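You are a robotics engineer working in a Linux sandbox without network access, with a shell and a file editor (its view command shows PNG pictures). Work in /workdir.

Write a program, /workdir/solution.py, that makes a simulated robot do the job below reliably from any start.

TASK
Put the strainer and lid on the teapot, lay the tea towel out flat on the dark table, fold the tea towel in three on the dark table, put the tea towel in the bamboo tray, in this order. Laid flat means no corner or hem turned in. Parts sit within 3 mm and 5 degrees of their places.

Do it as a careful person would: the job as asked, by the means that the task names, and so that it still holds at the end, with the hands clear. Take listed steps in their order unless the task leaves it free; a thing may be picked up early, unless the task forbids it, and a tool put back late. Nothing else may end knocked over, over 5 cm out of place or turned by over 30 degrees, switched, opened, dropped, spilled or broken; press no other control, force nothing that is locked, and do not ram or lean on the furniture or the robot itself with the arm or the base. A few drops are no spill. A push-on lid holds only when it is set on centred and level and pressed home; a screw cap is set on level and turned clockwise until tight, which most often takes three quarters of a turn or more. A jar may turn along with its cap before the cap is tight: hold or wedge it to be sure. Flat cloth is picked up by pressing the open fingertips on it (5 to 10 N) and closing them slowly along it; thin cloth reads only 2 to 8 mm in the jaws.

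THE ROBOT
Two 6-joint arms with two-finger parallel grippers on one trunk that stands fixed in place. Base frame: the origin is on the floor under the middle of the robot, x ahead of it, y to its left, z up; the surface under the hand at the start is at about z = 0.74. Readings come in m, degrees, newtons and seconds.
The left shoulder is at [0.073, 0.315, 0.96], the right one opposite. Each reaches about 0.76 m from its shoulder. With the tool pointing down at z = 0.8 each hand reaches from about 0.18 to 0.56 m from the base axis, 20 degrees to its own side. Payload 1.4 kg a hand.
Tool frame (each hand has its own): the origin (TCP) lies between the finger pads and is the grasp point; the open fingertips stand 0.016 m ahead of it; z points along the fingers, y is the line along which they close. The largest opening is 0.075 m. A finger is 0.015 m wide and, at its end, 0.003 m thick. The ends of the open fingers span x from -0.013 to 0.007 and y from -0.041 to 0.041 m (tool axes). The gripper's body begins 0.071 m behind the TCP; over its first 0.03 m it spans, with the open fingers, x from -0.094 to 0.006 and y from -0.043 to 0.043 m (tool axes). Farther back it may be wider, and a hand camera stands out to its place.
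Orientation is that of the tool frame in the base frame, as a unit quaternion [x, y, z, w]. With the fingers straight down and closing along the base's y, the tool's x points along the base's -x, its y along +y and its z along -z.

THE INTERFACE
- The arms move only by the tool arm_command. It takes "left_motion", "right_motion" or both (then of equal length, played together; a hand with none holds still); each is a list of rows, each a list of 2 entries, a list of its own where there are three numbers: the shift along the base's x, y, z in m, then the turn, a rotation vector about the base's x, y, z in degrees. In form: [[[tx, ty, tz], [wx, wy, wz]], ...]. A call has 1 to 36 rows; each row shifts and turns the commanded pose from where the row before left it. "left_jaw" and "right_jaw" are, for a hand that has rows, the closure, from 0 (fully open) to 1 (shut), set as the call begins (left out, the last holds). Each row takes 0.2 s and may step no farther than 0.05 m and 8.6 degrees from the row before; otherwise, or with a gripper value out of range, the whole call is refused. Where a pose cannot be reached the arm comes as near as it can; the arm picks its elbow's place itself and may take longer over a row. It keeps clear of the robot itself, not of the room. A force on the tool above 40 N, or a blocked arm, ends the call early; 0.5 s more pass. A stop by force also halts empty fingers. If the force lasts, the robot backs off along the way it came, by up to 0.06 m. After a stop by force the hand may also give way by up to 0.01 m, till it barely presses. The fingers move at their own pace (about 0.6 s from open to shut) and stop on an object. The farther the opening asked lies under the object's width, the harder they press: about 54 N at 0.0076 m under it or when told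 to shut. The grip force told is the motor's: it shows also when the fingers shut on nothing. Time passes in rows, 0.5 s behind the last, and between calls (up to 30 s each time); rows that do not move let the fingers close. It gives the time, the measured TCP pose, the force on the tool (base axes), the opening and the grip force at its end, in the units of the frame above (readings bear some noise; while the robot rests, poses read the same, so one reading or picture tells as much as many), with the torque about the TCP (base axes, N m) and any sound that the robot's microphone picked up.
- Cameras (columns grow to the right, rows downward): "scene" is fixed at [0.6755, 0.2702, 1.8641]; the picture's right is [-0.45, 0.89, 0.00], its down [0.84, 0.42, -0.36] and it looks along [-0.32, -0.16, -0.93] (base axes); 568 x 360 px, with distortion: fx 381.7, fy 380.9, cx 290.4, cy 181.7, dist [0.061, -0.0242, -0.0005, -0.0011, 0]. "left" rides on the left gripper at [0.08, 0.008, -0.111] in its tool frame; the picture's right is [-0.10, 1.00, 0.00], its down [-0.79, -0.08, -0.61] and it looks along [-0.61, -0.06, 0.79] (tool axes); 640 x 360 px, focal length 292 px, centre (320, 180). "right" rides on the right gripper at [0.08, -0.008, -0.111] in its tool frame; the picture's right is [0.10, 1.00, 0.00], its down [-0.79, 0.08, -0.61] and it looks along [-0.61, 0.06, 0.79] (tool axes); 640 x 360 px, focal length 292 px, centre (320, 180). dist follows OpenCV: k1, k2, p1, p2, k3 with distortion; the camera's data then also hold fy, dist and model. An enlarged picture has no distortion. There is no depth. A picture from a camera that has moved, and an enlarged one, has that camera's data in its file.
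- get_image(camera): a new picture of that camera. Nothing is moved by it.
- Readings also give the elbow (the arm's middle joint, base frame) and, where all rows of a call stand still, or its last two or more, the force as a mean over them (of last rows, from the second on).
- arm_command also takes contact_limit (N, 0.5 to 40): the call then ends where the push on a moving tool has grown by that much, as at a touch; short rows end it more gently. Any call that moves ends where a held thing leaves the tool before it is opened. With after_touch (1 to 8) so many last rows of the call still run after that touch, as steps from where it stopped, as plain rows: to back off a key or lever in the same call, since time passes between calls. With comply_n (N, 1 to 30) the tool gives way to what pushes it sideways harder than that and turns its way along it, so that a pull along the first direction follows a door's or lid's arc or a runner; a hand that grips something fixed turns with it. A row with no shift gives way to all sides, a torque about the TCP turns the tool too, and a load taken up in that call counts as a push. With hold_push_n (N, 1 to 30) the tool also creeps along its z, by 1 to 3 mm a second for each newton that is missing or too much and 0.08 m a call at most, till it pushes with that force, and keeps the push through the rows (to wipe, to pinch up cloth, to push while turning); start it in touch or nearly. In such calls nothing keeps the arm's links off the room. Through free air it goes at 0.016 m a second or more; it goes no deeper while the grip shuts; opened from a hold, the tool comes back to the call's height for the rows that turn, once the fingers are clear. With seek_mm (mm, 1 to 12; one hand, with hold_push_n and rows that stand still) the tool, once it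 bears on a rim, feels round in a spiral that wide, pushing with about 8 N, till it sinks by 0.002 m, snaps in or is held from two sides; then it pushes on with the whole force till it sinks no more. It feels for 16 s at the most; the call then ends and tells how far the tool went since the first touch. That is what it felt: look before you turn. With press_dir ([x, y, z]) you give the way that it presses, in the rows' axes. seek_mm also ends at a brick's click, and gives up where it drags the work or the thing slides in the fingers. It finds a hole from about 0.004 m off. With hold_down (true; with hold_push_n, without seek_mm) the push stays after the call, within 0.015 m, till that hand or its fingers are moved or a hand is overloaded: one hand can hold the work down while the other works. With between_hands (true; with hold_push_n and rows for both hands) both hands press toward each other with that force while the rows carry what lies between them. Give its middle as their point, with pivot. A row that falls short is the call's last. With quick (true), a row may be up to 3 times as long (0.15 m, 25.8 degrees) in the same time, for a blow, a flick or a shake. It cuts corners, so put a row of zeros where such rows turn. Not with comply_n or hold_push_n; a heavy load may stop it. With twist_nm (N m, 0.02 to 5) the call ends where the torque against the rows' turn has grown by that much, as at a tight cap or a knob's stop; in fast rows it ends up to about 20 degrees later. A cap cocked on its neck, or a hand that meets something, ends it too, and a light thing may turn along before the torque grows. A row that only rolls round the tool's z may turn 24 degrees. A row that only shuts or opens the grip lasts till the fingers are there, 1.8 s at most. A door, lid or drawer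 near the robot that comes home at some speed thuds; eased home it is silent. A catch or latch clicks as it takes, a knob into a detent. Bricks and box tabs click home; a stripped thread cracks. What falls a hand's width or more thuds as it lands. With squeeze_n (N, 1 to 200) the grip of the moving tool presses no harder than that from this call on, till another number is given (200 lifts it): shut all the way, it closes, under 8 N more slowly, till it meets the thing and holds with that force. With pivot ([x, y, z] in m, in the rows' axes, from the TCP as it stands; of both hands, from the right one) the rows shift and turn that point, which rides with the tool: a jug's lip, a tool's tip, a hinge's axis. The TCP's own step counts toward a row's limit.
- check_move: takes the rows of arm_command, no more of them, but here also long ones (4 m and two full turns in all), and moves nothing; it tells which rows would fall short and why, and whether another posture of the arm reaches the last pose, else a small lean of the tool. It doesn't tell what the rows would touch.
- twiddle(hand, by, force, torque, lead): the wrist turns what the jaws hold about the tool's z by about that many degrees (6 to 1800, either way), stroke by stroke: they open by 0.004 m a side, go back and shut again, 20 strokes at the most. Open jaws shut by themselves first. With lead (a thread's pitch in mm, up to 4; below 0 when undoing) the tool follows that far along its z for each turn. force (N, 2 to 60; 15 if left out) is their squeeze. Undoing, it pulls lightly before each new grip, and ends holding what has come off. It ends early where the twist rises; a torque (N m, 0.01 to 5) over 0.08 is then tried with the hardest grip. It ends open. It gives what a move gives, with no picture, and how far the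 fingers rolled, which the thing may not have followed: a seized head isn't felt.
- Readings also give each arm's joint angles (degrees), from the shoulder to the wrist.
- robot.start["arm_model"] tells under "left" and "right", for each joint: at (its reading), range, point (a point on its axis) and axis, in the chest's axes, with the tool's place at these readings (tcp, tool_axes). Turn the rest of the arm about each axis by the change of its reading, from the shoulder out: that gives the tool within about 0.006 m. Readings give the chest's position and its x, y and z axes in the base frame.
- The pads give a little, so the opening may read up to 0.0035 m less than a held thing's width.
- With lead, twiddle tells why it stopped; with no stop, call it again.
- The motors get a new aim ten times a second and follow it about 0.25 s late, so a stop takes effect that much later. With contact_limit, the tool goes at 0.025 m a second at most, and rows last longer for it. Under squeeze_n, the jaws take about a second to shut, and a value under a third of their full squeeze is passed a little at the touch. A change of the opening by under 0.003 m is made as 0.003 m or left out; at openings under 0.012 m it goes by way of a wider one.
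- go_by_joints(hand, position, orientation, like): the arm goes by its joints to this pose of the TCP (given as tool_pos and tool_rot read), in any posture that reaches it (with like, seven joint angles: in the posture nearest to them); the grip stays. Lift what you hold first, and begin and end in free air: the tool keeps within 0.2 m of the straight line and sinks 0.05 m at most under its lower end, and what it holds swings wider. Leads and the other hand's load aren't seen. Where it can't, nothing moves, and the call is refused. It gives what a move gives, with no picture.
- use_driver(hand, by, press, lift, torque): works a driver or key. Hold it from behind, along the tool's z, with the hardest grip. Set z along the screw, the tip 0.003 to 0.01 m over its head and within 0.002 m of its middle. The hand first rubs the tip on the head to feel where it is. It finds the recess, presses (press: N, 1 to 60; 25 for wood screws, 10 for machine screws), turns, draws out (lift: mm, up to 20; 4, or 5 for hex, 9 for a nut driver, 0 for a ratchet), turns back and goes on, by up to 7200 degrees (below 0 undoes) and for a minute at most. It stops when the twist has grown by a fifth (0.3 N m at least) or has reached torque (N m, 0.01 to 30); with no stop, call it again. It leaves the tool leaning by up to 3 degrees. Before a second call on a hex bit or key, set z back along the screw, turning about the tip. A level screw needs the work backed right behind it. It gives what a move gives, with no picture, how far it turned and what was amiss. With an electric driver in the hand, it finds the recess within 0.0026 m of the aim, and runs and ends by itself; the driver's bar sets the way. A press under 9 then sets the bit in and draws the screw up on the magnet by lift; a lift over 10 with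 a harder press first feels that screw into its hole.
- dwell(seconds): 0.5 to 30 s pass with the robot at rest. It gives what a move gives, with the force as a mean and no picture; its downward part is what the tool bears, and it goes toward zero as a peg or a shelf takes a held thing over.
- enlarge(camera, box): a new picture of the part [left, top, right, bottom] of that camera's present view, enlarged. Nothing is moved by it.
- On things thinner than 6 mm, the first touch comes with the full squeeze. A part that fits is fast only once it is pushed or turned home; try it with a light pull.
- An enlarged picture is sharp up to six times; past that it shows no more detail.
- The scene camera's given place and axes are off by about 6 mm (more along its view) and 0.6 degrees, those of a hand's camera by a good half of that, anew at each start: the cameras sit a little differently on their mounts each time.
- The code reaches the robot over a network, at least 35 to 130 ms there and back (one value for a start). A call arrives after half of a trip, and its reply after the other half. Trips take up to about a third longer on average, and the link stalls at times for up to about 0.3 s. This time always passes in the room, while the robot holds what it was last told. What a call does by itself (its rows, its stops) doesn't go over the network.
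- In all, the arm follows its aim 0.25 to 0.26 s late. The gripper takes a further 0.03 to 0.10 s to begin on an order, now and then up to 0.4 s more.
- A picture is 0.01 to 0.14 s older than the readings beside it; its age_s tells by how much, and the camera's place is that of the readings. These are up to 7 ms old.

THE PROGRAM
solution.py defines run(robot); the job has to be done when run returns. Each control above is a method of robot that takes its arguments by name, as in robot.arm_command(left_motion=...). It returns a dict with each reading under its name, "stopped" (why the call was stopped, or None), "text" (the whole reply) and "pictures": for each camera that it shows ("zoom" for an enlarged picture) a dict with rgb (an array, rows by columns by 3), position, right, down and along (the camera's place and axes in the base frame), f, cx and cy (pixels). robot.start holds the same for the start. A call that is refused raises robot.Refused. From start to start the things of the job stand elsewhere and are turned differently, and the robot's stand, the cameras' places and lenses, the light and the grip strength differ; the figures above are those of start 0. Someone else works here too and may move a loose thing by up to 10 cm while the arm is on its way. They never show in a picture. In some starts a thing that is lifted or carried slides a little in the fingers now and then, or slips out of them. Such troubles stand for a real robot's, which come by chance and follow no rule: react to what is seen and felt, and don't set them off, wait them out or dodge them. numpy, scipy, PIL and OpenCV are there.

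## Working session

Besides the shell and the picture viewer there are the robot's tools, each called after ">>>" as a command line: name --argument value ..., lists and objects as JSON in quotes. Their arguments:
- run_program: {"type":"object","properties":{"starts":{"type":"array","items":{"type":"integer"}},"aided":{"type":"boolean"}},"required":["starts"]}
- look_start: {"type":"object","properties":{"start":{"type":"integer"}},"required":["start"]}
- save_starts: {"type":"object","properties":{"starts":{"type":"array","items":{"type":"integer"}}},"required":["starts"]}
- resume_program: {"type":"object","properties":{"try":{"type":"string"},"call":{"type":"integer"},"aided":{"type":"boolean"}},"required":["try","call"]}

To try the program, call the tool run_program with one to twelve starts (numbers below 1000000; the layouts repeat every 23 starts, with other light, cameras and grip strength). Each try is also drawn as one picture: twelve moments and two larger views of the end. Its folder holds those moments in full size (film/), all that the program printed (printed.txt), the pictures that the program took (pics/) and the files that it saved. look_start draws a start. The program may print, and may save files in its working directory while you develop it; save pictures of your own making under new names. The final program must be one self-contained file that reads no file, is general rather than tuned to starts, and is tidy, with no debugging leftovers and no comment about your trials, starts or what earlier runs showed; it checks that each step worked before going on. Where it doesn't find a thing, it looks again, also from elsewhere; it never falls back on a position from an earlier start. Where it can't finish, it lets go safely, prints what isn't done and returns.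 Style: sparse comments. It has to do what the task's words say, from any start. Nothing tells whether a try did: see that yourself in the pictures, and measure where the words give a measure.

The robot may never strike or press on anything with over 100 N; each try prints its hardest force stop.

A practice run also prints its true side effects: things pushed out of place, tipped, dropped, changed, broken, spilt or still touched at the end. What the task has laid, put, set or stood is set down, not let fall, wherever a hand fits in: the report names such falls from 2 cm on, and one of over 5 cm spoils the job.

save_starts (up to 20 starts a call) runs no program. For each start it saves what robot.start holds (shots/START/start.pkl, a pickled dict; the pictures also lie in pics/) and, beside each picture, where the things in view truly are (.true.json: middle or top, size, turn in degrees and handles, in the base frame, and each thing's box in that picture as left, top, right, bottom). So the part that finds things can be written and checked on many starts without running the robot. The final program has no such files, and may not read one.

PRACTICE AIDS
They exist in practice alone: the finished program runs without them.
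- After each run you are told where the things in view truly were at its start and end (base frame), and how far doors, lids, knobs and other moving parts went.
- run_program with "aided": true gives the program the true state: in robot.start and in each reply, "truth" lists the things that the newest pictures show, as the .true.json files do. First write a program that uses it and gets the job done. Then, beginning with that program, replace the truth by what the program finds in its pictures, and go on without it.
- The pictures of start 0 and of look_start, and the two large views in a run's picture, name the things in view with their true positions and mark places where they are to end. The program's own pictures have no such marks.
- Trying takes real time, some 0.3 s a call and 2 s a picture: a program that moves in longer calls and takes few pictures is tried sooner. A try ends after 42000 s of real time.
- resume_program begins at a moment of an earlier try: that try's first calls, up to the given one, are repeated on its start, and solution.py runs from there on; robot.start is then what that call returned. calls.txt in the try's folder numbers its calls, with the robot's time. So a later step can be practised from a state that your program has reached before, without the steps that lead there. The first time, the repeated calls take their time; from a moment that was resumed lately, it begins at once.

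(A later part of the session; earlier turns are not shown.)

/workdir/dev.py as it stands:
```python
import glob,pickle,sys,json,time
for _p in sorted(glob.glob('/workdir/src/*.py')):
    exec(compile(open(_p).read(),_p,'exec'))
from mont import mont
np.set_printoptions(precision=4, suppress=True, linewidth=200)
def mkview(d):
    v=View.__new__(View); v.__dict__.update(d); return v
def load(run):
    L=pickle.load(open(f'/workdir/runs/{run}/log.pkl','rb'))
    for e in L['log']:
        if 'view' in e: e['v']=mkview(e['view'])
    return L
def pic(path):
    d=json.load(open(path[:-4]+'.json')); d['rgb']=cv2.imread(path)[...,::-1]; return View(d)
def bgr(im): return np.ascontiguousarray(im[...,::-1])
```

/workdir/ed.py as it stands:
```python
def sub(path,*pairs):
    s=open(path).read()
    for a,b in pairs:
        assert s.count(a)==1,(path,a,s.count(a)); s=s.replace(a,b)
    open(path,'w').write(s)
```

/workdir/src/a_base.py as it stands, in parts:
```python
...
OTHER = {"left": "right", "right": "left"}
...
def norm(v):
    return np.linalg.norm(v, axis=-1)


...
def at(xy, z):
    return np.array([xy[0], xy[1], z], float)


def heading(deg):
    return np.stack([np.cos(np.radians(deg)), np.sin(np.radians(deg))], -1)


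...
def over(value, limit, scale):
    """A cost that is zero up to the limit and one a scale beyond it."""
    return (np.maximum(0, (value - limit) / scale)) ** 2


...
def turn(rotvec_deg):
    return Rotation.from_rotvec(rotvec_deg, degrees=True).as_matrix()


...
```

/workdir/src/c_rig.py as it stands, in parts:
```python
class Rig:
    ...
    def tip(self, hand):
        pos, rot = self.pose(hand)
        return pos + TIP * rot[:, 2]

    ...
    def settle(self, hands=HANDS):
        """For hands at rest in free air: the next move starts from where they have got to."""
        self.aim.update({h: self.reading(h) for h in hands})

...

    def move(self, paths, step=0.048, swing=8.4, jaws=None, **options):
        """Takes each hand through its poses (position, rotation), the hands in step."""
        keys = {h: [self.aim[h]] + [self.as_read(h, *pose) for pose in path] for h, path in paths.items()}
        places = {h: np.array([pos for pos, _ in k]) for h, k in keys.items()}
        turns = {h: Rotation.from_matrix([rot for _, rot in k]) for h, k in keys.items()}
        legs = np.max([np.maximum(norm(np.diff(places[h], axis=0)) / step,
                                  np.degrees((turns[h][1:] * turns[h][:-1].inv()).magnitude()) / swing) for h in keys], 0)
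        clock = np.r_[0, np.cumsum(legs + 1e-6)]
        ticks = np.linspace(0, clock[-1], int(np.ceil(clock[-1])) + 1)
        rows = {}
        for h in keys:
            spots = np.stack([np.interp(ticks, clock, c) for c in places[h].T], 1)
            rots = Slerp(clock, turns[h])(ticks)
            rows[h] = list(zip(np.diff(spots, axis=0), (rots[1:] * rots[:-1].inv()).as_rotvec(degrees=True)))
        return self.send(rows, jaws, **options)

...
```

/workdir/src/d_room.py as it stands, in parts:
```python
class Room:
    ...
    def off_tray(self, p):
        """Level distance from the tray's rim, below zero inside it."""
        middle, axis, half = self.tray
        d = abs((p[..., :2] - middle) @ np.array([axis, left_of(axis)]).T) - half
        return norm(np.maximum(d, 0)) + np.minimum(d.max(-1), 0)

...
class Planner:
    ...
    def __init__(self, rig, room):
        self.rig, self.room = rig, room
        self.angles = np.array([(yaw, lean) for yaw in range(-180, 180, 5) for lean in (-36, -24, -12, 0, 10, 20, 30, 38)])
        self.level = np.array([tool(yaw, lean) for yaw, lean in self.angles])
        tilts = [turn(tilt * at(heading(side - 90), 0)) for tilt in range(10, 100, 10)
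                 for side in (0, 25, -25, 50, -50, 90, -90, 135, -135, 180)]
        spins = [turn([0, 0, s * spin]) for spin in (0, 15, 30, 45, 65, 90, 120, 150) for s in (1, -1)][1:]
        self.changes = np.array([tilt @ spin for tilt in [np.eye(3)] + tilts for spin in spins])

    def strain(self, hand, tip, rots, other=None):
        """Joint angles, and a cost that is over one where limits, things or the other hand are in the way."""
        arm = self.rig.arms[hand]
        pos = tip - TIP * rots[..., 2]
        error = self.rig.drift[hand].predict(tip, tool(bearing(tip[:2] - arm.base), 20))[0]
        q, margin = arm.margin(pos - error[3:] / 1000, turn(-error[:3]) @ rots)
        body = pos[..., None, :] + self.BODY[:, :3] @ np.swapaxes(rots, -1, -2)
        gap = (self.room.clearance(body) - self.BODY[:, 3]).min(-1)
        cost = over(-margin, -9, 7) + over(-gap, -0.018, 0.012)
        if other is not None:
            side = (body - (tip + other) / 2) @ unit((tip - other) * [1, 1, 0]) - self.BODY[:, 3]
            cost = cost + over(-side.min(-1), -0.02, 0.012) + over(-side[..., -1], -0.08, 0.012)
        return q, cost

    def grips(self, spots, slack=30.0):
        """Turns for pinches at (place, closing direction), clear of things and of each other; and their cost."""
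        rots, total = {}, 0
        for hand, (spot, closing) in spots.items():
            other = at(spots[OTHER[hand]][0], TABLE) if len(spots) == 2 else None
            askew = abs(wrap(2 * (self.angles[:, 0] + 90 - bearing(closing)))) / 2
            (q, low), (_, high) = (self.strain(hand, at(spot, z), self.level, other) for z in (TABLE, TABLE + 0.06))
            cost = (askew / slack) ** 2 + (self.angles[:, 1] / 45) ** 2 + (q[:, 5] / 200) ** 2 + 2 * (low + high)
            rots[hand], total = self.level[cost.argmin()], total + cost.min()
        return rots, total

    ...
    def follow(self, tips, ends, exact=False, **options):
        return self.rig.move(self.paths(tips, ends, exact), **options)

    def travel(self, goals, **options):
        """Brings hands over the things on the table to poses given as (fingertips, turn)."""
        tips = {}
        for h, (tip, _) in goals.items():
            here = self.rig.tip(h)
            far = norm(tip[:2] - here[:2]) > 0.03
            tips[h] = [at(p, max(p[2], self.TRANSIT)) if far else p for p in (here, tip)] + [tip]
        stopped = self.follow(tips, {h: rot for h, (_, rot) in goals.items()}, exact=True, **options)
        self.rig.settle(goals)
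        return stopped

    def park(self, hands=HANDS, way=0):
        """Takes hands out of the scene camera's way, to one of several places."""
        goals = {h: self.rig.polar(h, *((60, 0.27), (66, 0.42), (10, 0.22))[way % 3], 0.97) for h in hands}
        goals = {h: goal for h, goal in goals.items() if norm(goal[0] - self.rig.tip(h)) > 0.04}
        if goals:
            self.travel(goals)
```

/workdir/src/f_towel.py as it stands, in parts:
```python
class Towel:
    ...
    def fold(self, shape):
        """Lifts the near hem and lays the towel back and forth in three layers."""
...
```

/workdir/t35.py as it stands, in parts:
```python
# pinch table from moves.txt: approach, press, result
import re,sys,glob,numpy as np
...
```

```bash
cd /workdir && grep -h "" /dev/null; for s in 230 233 234 237 239 242 250 251; do grep -H "STOP\|!!" runs/019_start$s/moves.txt | sed 's/runs.019_start//; s/moves.txt://; s/lag=\[[^]]*\] //g; s/w=[0-9./-]* //g; s/  */ /g; s/approached as far as the arm goes//' | cut -c1-330; done
```

```text
230/92 t=119 n=4 | l tip=[0.259 0.013 0.74 ] z=[-0. -0. -1.] F=[ 0. -1. 5.] | r tip=[ 0.358 -0.269 0.743] z=[-0. -0. -1.] F=[ 5. -0. 13.] !!left hand out of reach, approached as far as the arm can: row 4 (row 4: the arm would meet the robot's body; short by 0.012 m and 0.0 degrees)
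230/205 t=329 n=3 | l tip=[0.339 0.25 0.738] z=[-0. -0. -1.] F=[ 0. -1. 1.] | r tip=[ 0.31 -0.173 0.761] z=[-0. -0. -1.] F=[1. 1. 1.] STOP stopped in row 3 (left hand): the force on the tool passed its limit at 40 N (the readings are from after the stop); the commanded pose is now the measured one
233/171 t=226 n=2 | l tip=[0.282 0.026 0.746] z=[-0. -0. -1.] F=[ 1. -0. 14.] | r tip=[ 0.278 -0.33 0.739] z=[-0. -0. -1.] F=[ 0. -0. 10.] STOP stopped in row 1 (right hand): the held thing left the tool; the commanded pose is now the measured one
233/190 t=256 n=4 | l tip=[0.48 0.035 0.742] z=[ 0.1 0.1 -1. ] F=[ 5. -4. 13.] | r tip=[ 0.232 -0.051 0.74 ] z=[ 0. 0. -1.] F=[-1. 0. 7.] !!right hand out of reach, approached as far as the arm can: row 4 (row 4: the arm would meet the robot's body; short by 0.01 m and 0.0 degrees)
233/243 t=351 n=2 | l tip=[ 0.276 -0.016 0.749] z=[ 0.1 -0.4 -0.9] F=[ 0. -0. 13.] | r tip=[ 0.282 -0.235 0.744] z=[ 0.3 0.3 -0.9] F=[-6. -1. 29.] STOP stopped in row 1 (right hand): the force on the tool passed its limit at 52 N (the readings are from after the stop); the commanded pose is now the measured one
233/261 t=379 n=4 | l tip=[0.27 0.012 0.745] z=[ 0.1 -0.4 -0.9] F=[-2. 1. 11.] | r tip=[ 0.269 -0.225 0.741] z=[ 0.2 0.1 -1. ] F=[3. 2. 2.] !!right hand out of reach, approached as far as the arm can: row 3 (row 3: the arm would meet the robot's body; short by 0.006 m and 0.0 degrees)
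234/26 t=41 n=36 | l tip=[ 0.239 -0.406 0.94 ] z=[ 0.1 -0.9 -0.4] F=[-3. 9. 1.] !!left hand out of reach, approached as far as the arm can: row 24 (row 24: the arm would meet the other arm; short by 0.003 m and 1.0 degrees)
234/30 t=50 n=27 | l tip=[0.231 0.681 0.967] z=[ 0. 0. -1.] F=[ -5. -11. -5.] | r tip=[ 0.235 -0.692 0.97 ] z=[ 0.1 -0.1 -1. ] F=[-5. 10. -6.] !!right hand out of reach, approached as far as the arm can: row 27 (row 27: joint 4 at its end (1 is at the shoulder); short by 0.001 m and 4.0 degrees)
234/157 t=242 n=3 | l tip=[0.326 0.125 0.742] z=[-0. 0. -1.] F=[ 0. 1. -1.] | r tip=[ 0.371 -0.29 0.744] z=[ 0. 0. -1.] F=[ 2. -0. 0.] STOP stopped in row 3 (right hand): the force on the tool passed its limit at 40 N (the readings are from after the stop); the commanded pose is now the measured one
234/168 t=260 n=3 | l tip=[0.328 0.119 0.743] z=[ 0. 0. -1.] F=[-0. -1. -1.] | r tip=[ 0.371 -0.292 0.744] z=[-0. 0. -1.] F=[ 2. -1. -0.] STOP stopped in row 3 (right hand): the force on the tool passed its limit at 40 N (the readings are from after the stop); the commanded pose is now the measured one
237/106 t=142 n=36 | l tip=[0.61 0.067 0.909] z=[ 0.1 -0.8 -0.5] F=[ 1. -0. 0.] | r tip=[0.344 0.081 0.911] z=[ 0.1 0.1 -1. ] F=[3. 4. 2.] STOP stopped in row 36 (left hand): the arm was blocked (arm near the other arm); the commanded pose is now the measured one !!left hand out of reach, approached as far as the arm can: row 36
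237/109 t=145 n=5 | l tip=[0.609 0.071 0.865] z=[ 0.1 -0.7 -0.7] F=[-8. 0. -1.] | r tip=[0.343 0.082 0.859] z=[ 0.1 0.1 -1. ] F=[2. 2. 1.] !!left hand out of reach, approached as far as the arm can: row 2 (row 2: the arm would meet the other arm; short by 0.01 m and 3.0 degrees)
237/110 t=147 n=10 | l tip=[0.611 0.066 0.749] z=[ 0.1 -0.4 -0.9] F=[-4. 0. 2.] | r tip=[0.344 0.083 0.743] z=[-0. 0. -1.] F=[-0. 1. 1.] !!left hand out of reach, approached as far as the arm can: row 7 (row 7: the arm would meet the other arm; short by 0.003 m and 1.0 degrees)
237/113 t=151 n=2 | l tip=[0.609 0.067 0.764] z=[ 0.1 -0.4 -0.9] F=[ 3. -1. -3.] | r tip=[0.343 0.082 0.742] z=[-0. -0. -1.] F=[-6. -9. 0.] !!right hand out of reach, approached as far as the arm can: row 1 (row 1: the arm would meet the other arm; short by 0.019 m and 0.0 degrees)
237/119 t=170 n=5 | l tip=[0.608 0.066 0.902] z=[ 0.2 -0.8 -0.6] F=[18. 1. -1.] | r tip=[0.345 0.081 0.902] z=[ 0.1 0. -1. ] F=[-5. -6. -1.] !!left hand out of reach, approached as far as the arm can: row 1 (row 1: the arm would meet the other arm; short by 0.006 m and 5.0 degrees)
237/122 t=172 n=5 | l tip=[0.609 0.064 0.897] z=[ 0.2 -0.8 -0.6] F=[-15. -0. -1.] | r tip=[0.346 0.081 0.896] z=[ 0.1 0. -1. ] F=[2. 3. 1.] !!left hand out of reach, approached as far as the arm can: row 1 (row 1: the arm would meet the other arm; short by 0.018 m and 6.0 degrees) !!right hand out of reach, approached as far as 
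237/123 t=173 n=12 | l tip=[0.609 0.065 0.89 ] z=[ 0.2 -0.8 -0.6] F=[-3. -0. -1.] | r tip=[0.346 0.08 0.894] z=[ 0.1 0. -1. ] F=[1. 1. 0.] !!left hand out of reach, approached as far as the arm can: row 1 (row 1: the arm would meet the other arm; short by 0.008 m and 2.0 degrees) !!right hand out of reach, approached as far as t
237/126 t=177 n=2 | l tip=[0.608 0.066 0.891] z=[ 0.2 -0.8 -0.6] F=[-14. 0. -0.] | r tip=[0.345 0.079 0.894] z=[ 0.1 0. -1. ] F=[-2. -2. -2.] !!left hand out of reach, approached as far as the arm can: row 1 (row 1: the arm would meet the other arm; short by 0.018 m and 0.0 degrees) !!right hand out of reach, approached as far a
239/163 t=245 n=1 | l tip=[0.29 0.13 0.752] z=[-0.4 -0.2 -0.9] F=[ 0. -1. 1.] | r tip=[ 0.285 -0.126 0.753] z=[-0.5 0.1 -0.8] F=[-0. -0. 2.] !!right hand out of reach, approached as far as the arm can: row 1 (row 1: the arm can't take that pose from this posture; short by 0.0 m and 3.0 degrees)
239/191 t=286 n=3 | l tip=[0.262 0.133 0.739] z=[ 0.1 -0.1 -1. ] F=[ 0. -0. 8.] | r tip=[ 0.29 -0.138 0.737] z=[ 0.1 0.1 -1. ] F=[ 2. 2. 13.] !!left hand out of reach, approached as far as the arm can: row 3 (row 3: the arm would meet the robot's body; short by 0.005 m and 0.0 degrees)
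239/261 t=399 n=1 | l tip=[0.289 0.141 0.752] z=[-0.4 -0.2 -0.9] F=[ 1. -2. 1.] | r tip=[ 0.29 -0.126 0.75 ] z=[-0.4 0.3 -0.9] F=[1. 1. 1.] !!right hand out of reach, approached as far as the arm can: row 1 (row 1: the arm can't take that pose from this posture; short by 0.0 m and 3.0 degrees)
242/198 t=299 n=22 | l tip=[ 0.349 -0.179 0.908] z=[ 0.6 0. -0.8] F=[-5. 13. -4.] | r tip=[ 0.571 -0.191 0.903] z=[ 0.1 0.7 -0.7] F=[-0. 0. 2.] !!right hand out of reach, approached as far as the arm can: row 19 (row 19: the arm would meet the other arm; short by 0.003 m and 2.0 degrees)
242/201 t=301 n=4 | l tip=[ 0.35 -0.181 0.839] z=[ 0.6 0.1 -0.8] F=[-4. 13. -1.] | r tip=[ 0.573 -0.193 0.874] z=[ 0.1 0.6 -0.8] F=[-9. 0. -0.] !!right hand out of reach, approached as far as the arm can: row 2 (row 2: the arm would meet the other arm; short by 0.032 m and 7.0 degrees)
242/238 t=368 n=27 | l tip=[ 0.359 -0.177 0.912] z=[ 0.5 -0.1 -0.9] F=[0. 0. 2.] | r tip=[ 0.577 -0.182 0.925] z=[ 0.1 1. -0.2] F=[-7. 0. 0.] !!right hand out of reach, approached as far as the arm can: row 22 (row 22: the arm can't take that pose from this posture; short by 0.007 m and 8.0 degrees)
242/241 t=370 n=7 | l tip=[ 0.361 -0.168 0.889] z=[ 0.5 -0.1 -0.9] F=[-4. 7. -0.] | r tip=[ 0.576 -0.182 0.923] z=[ 0.1 1. -0.2] F=[-5. 0. 1.] !!right hand out of reach, approached as far as the arm can: row 1 (row 1: the arm can't take that pose from this posture; short by 0.018 m and 7.0 degrees)
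242/242 t=370 n=12 | l tip=[ 0.36 -0.169 0.873] z=[ 0.5 -0. -0.9] F=[ 3. -6. 2.] | r tip=[ 0.574 -0.18 0.908] z=[ 0.1 1. -0.2] F=[ 8. -1. -3.] !!right hand out of reach, approached as far as the arm can: row 1 (row 1: joint 4 at its end (1 is at the shoulder); short by 0.008 m and 3.0 degrees)
242/245 t=374 n=2 | l tip=[ 0.362 -0.169 0.894] z=[ 0.5 -0. -0.8] F=[-5. 8. -1.] | r tip=[ 0.572 -0.18 0.921] z=[ 0.1 1. -0.2] F=[-3. 0. -1.] !!left hand out of reach, approached as far as the arm can: row 1 (row 1: the arm would meet the other arm; short by 0.005 m and 0.0 degrees) !!right hand out of reach, approached as far a
250/116 t=163 n=19 | l tip=[ 0.256 -0.122 0.895] z=[ 0.1 -0.2 -1. ] F=[-6. 11. -4.] | r tip=[ 0.491 -0.22 0.923] z=[ 0.1 0.1 -1. ] F=[ 6. -0. 2.] !!right hand out of reach, approached as far as the arm can: row 18 (row 18: the arm would meet the other arm; short by 0.025 m and 4.0 degrees)
250/127 t=186 n=18 | l tip=[ 0.245 -0.124 0.898] z=[ 0.1 -0.2 -1. ] F=[-6. 13. -4.] | r tip=[ 0.477 -0.206 0.925] z=[ 0.1 0.1 -1. ] F=[-10. -2. -2.] !!right hand out of reach, approached as far as the arm can: row 17 (row 17: the arm would meet the other arm; short by 0.023 m and 4.0 degrees)
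250/138 t=208 n=19 | l tip=[ 0.239 -0.098 0.928] z=[ 0.1 -0.2 -1. ] F=[ 2. -3. 1.] | r tip=[ 0.465 -0.206 0.931] z=[ 0.1 0.1 -1. ] F=[3. 1. 1.] STOP stopped in row 18 (left hand): the arm was blocked (arm near the other arm); the commanded pose is now the measured one
250/149 t=228 n=20 | l tip=[ 0.236 -0.124 0.888] z=[-0.1 -0.1 -1. ] F=[ 0. -0. 2.] | r tip=[ 0.517 -0.378 0.878] z=[ 0.2 0. -1. ] F=[ 0. -0. 1.] !!left hand out of reach, approached as far as the arm can: row 19 (row 19: joint 4 at its end (1 is at the shoulder); short by 0.007 m and 4.0 degrees)
250/154 t=234 n=2 | l tip=[ 0.232 -0.129 0.743] z=[ 0. -0. -1.] F=[ 3. -7. 9.] | r tip=[ 0.52 -0.388 0.742] z=[ 0.2 -0. -1. ] F=[-1. -0. 15.] STOP stopped in row 1 (right hand): the force on the tool passed its limit at 75 N (the readings are from after the stop); the commanded pose is now the measured one
250/192 t=297 n=4 | l tip=[ 0.254 -0.118 0.746] z=[ 0. -0. -1.] F=[-0. 1. -1.] | r tip=[ 0.352 -0.558 0.744] z=[ 0. -0. -1.] F=[-0. -0. 0.] STOP stopped in row 4 (right hand): the force on the tool passed its limit at 40 N (the readings are from after the stop); the commanded pose is now the measured one
251/139 t=208 n=1 | l tip=[ 0.338 -0.026 0.745] z=[ 0.2 -0.1 -1. ] F=[-3. 1. 11.] | r tip=[ 0.544 -0.154 0.744] z=[ 0.2 0. -1. ] F=[-2. -1. -0.] !!right hand out of reach, approached as far as the arm can: row 1 (row 1: the arm can't take that pose from this posture; short by 0.0 m and 4.0 degrees)
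```

```bash
cd /workdir && W=190 C=9 R=0:9 python3 sheet.py 019 230 233 234 237 239 242 250 251
```

```text
(no output)
```

View /workdir/tmp/m.png

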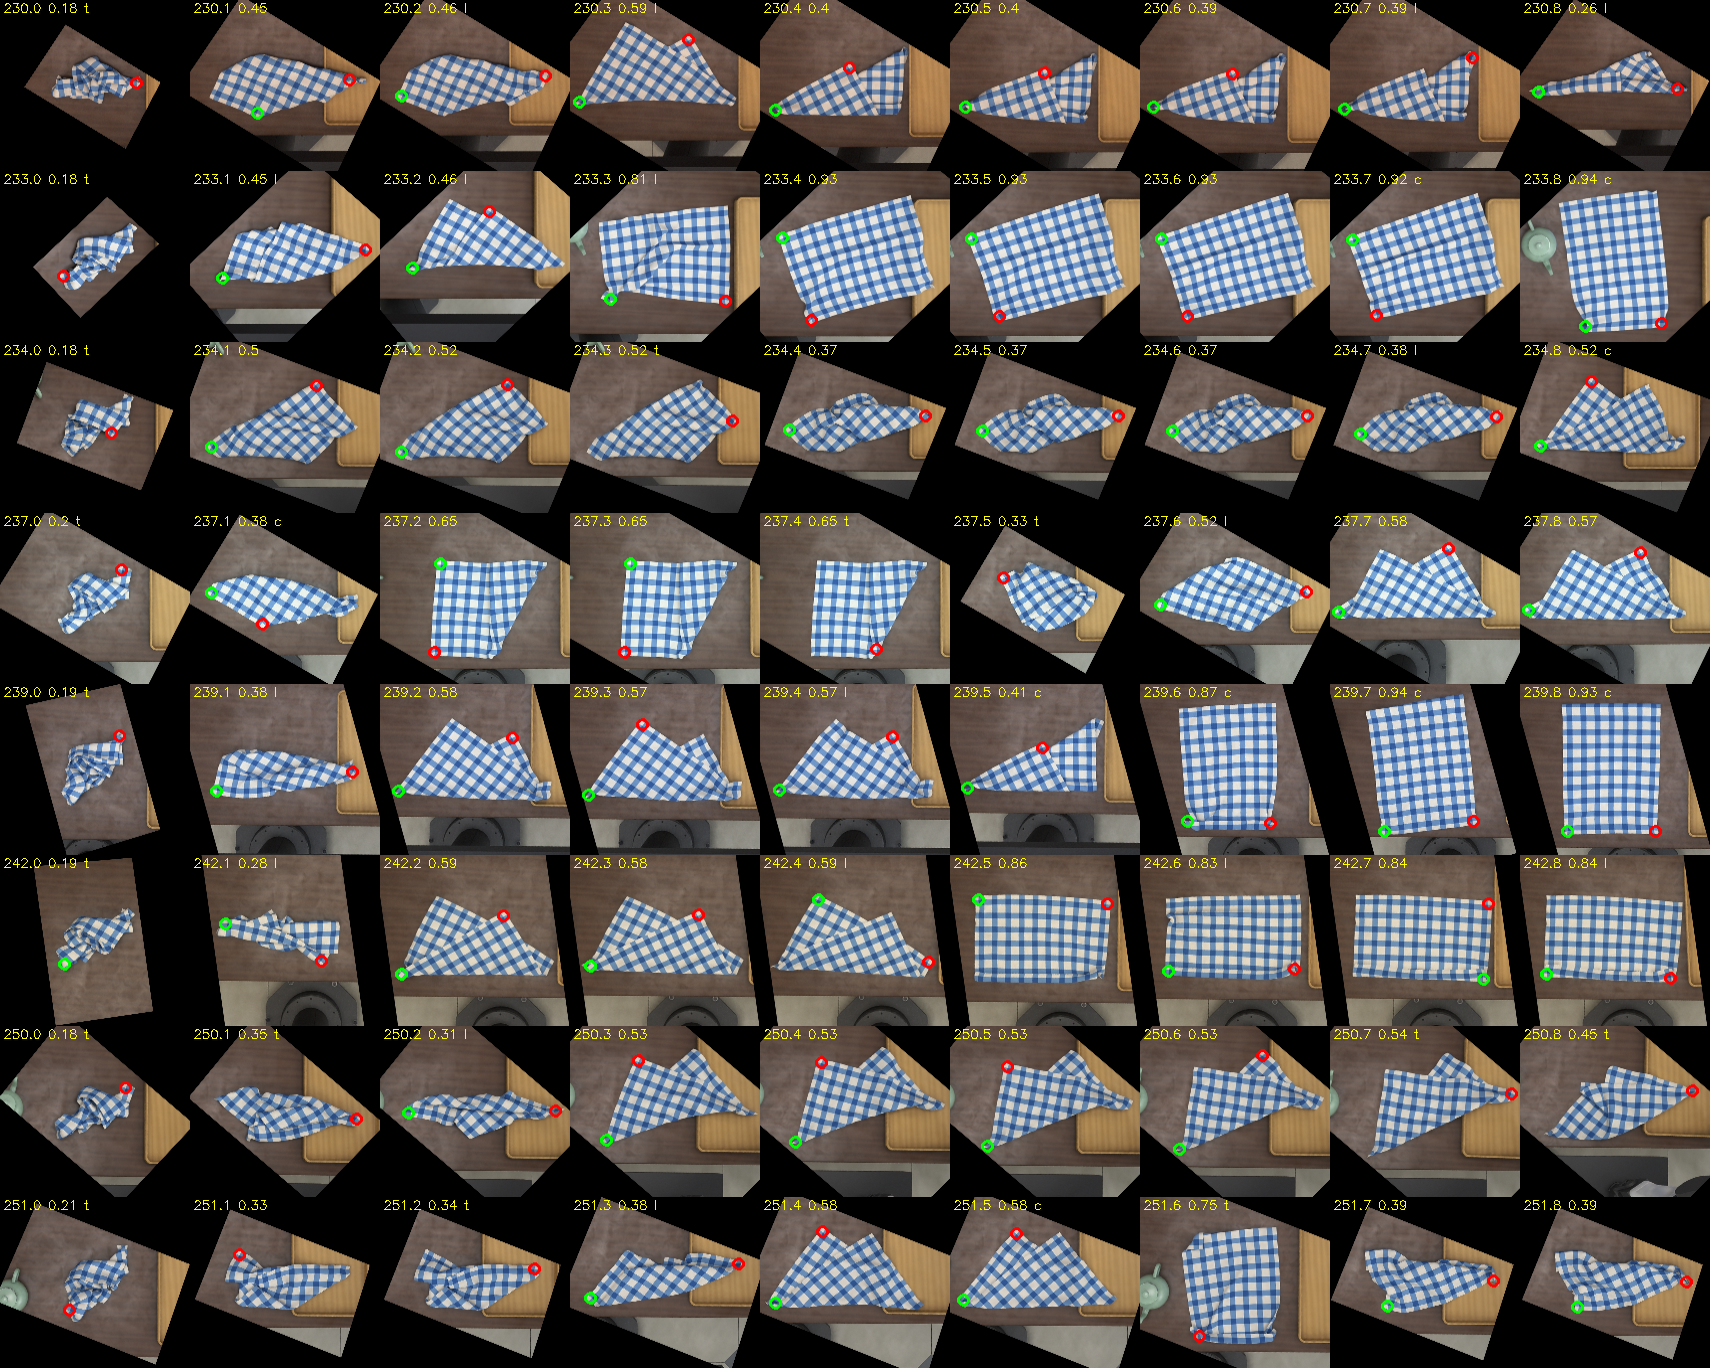

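```bash
cd /workdir
cat ed.py build.py; python3 - <<'E'
from ed import sub
sub('src/c_rig.py',
('''    def move(self, paths, step=0.048, swing=8.4, jaws=None, **options):
        """Takes each hand through its poses (position, rotation), the hands in step."""''',
'''    def move(self, paths, step=0.048, swing=8.4, ease=1, jaws=None, **options):
        """Takes each hand through its poses (position, rotation), the hands in step, gaining and losing speed over ease rows."""'''),
('''        ticks = np.linspace(0, clock[-1], int(np.ceil(clock[-1])) + 1)
''','''        pace = np.cumsum(np.convolve(np.ones(int(np.ceil(clock[-1]))), np.ones(ease)))
        ticks = np.r_[0, pace / pace[-1] * clock[-1]]
'''))
sub('src/d_room.py',
('''        tilts = [turn(tilt * at(heading(side - 90), 0)) for tilt in range(10, 100, 10)
                 for side in (0, 25, -25, 50, -50, 90, -90, 135, -135, 180)]''',
'''        tilts = [turn(tilt * at(heading(side - 90), 0)) for tilt in range(10, 130, 10)
                 for side in (0, 12, -12, 25, -25, 50, -50, 90, -90, 135, -135, 180) if tilt < 100 or abs(side) < 30]'''),
('''            cost = cost + over(-side.min(-1), -0.02, 0.012) + over(-side[..., -1], -0.08, 0.012)
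        return q, cost
''','''            apart = self.off_arm(OTHER[hand], other, body) - self.BODY[:, 3]
            cost = cost + over(-side.min(-1), -0.02, 0.012) + over(-side[..., -1], -0.08, 0.012) + over(-apart.min(-1), -0.11, 0.015)
        return q, cost

    def off_arm(self, hand, tip, p):
        """Level distance of points from an arm that reaches to a tip."""
        base = self.rig.arms[hand].base
        line, p = tip[:2] - base, p[..., :2] - base
        return norm(p - np.clip(p @ line / (line @ line), 0, 1)[..., None] * line)
'''),
('''            cost = (askew / slack) ** 2 + (self.angles[:, 1] / 45) ** 2 + (q[:, 5] / 200) ** 2 + 2 * (low + high)
''','''            fingers = at(spot, 0) + self.level @ [0, 1, 0] * np.linspace(-0.022, 0.022, 5)[:, None, None]
            rim = over(-abs(self.room.off_tray(fingers) + 0.003).min(0), -0.021, 0.003)
            cost = (askew / slack) ** 2 + (self.angles[:, 1] / 45) ** 2 + (q[:, 5] / 200) ** 2 + 2 * (low + high) + rim
'''),
('''((60, 0.27), (66, 0.42), (10, 0.22))''','''((60, 0.27), (72, 0.36), (10, 0.22))'''),
('''        stopped = self.follow(tips, {h: rot for h, (_, rot) in goals.items()}, exact=True, **options)
        self.rig.settle(goals)
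        return stopped
''','''        self.follow(tips, {h: rot for h, (_, rot) in goals.items()}, exact=True, **options)
        self.rig.settle(goals)
        return all(norm(self.rig.tip(h) - tip) < 0.035 for h, (tip, _) in goals.items())
'''),
('''"""Brings hands over the things on the table to poses given as (fingertips, turn)."""''','''"""Brings hands over the things on the table to poses given as (fingertips, turn); False if one doesn't get there."""'''))
E
sed -n 1,60p t12.py
```

```text
def sub(path,*pairs):
    s=open(path).read()
    for a,b in pairs:
        assert s.count(a)==1,(path,a,s.count(a)); s=s.replace(a,b)
    open(path,'w').write(s)
import sys,glob
files=sorted(glob.glob('src/*.py'))+(['exp/_dev.py',sys.argv[1]] if len(sys.argv)>1 else [])
open('solution.py','w').write(''.join(open(f).read() for f in files))
compile(open('solution.py').read(),'solution.py','exec')
# dry run with a fake robot: kinematic only, pictures from the start
from dev import *
import pickle
start=pickle.load(open('shots/0/start.pkl','rb'))
class Fake:
    def __init__(s): s.start=start; s.st=dict(start)
    def arm_command(s,**a):
        st=dict(s.st)
        for h in HANDS:
            if h+'_motion' in a:
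                p=np.array(st[h+'_tool_pos']); R=Rotation.from_quat(st[h+'_tool_rot']).as_matrix()
                assert 1<=len(a[h+'_motion'])<=36
                worst=99
                for t,w in a[h+'_motion']:
                    assert norm(t)<=.05 and norm(w)<=8.6,(t,w)
                    p=p+t; R=turn(w)@R; worst=min(worst,s.arms[h].margin(p,R)[1])
                print(h,len(a[h+'_motion']),p.round(3),R[:,2].round(2),'margin',round(worst,1))
                st[h+'_tool_pos']=p.tolist(); st[h+'_tool_rot']=Rotation.from_matrix(R).as_quat().tolist()
        st['stopped']=None; st['text']=''; s.st=st; return st
    def get_image(s,camera): return dict(s.st,pictures=start['pictures'])
    def enlarge(s,camera,box): return dict(s.st,pictures={'zoom':start['pictures'][camera]})
    def dwell(s,seconds): return s.st
if __name__=='__main__':
    import builtins
    src=open('solution.py').read().replace("with open('log.txt','a') as f: _b.print(*a,**k,file=f)","_b.print(*a,**k)").replace("'log.pkl'","'tmp/log.pkl'").replace("f'ck_","f'tmp/ck_").replace("'moves.txt'","'tmp/moves.txt'").replace("'texts.txt'","'tmp/texts.txt'")
    g={}; exec(compile(src,'solution.py','exec'),g)
    start['truth']=json.load(open('shots/0/pics/000_scene.true.json'))['things']; start['stopped']=None; start['text']=''
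    f=Fake(); f.arms={h:Arm(start['arm_model'][h],np.array(start['chest position'])) for h in HANDS}
    g['Rig'].learn=lambda *a,**k:None
    t=time.time(); g['run'](f); print(time.time()-t)
```

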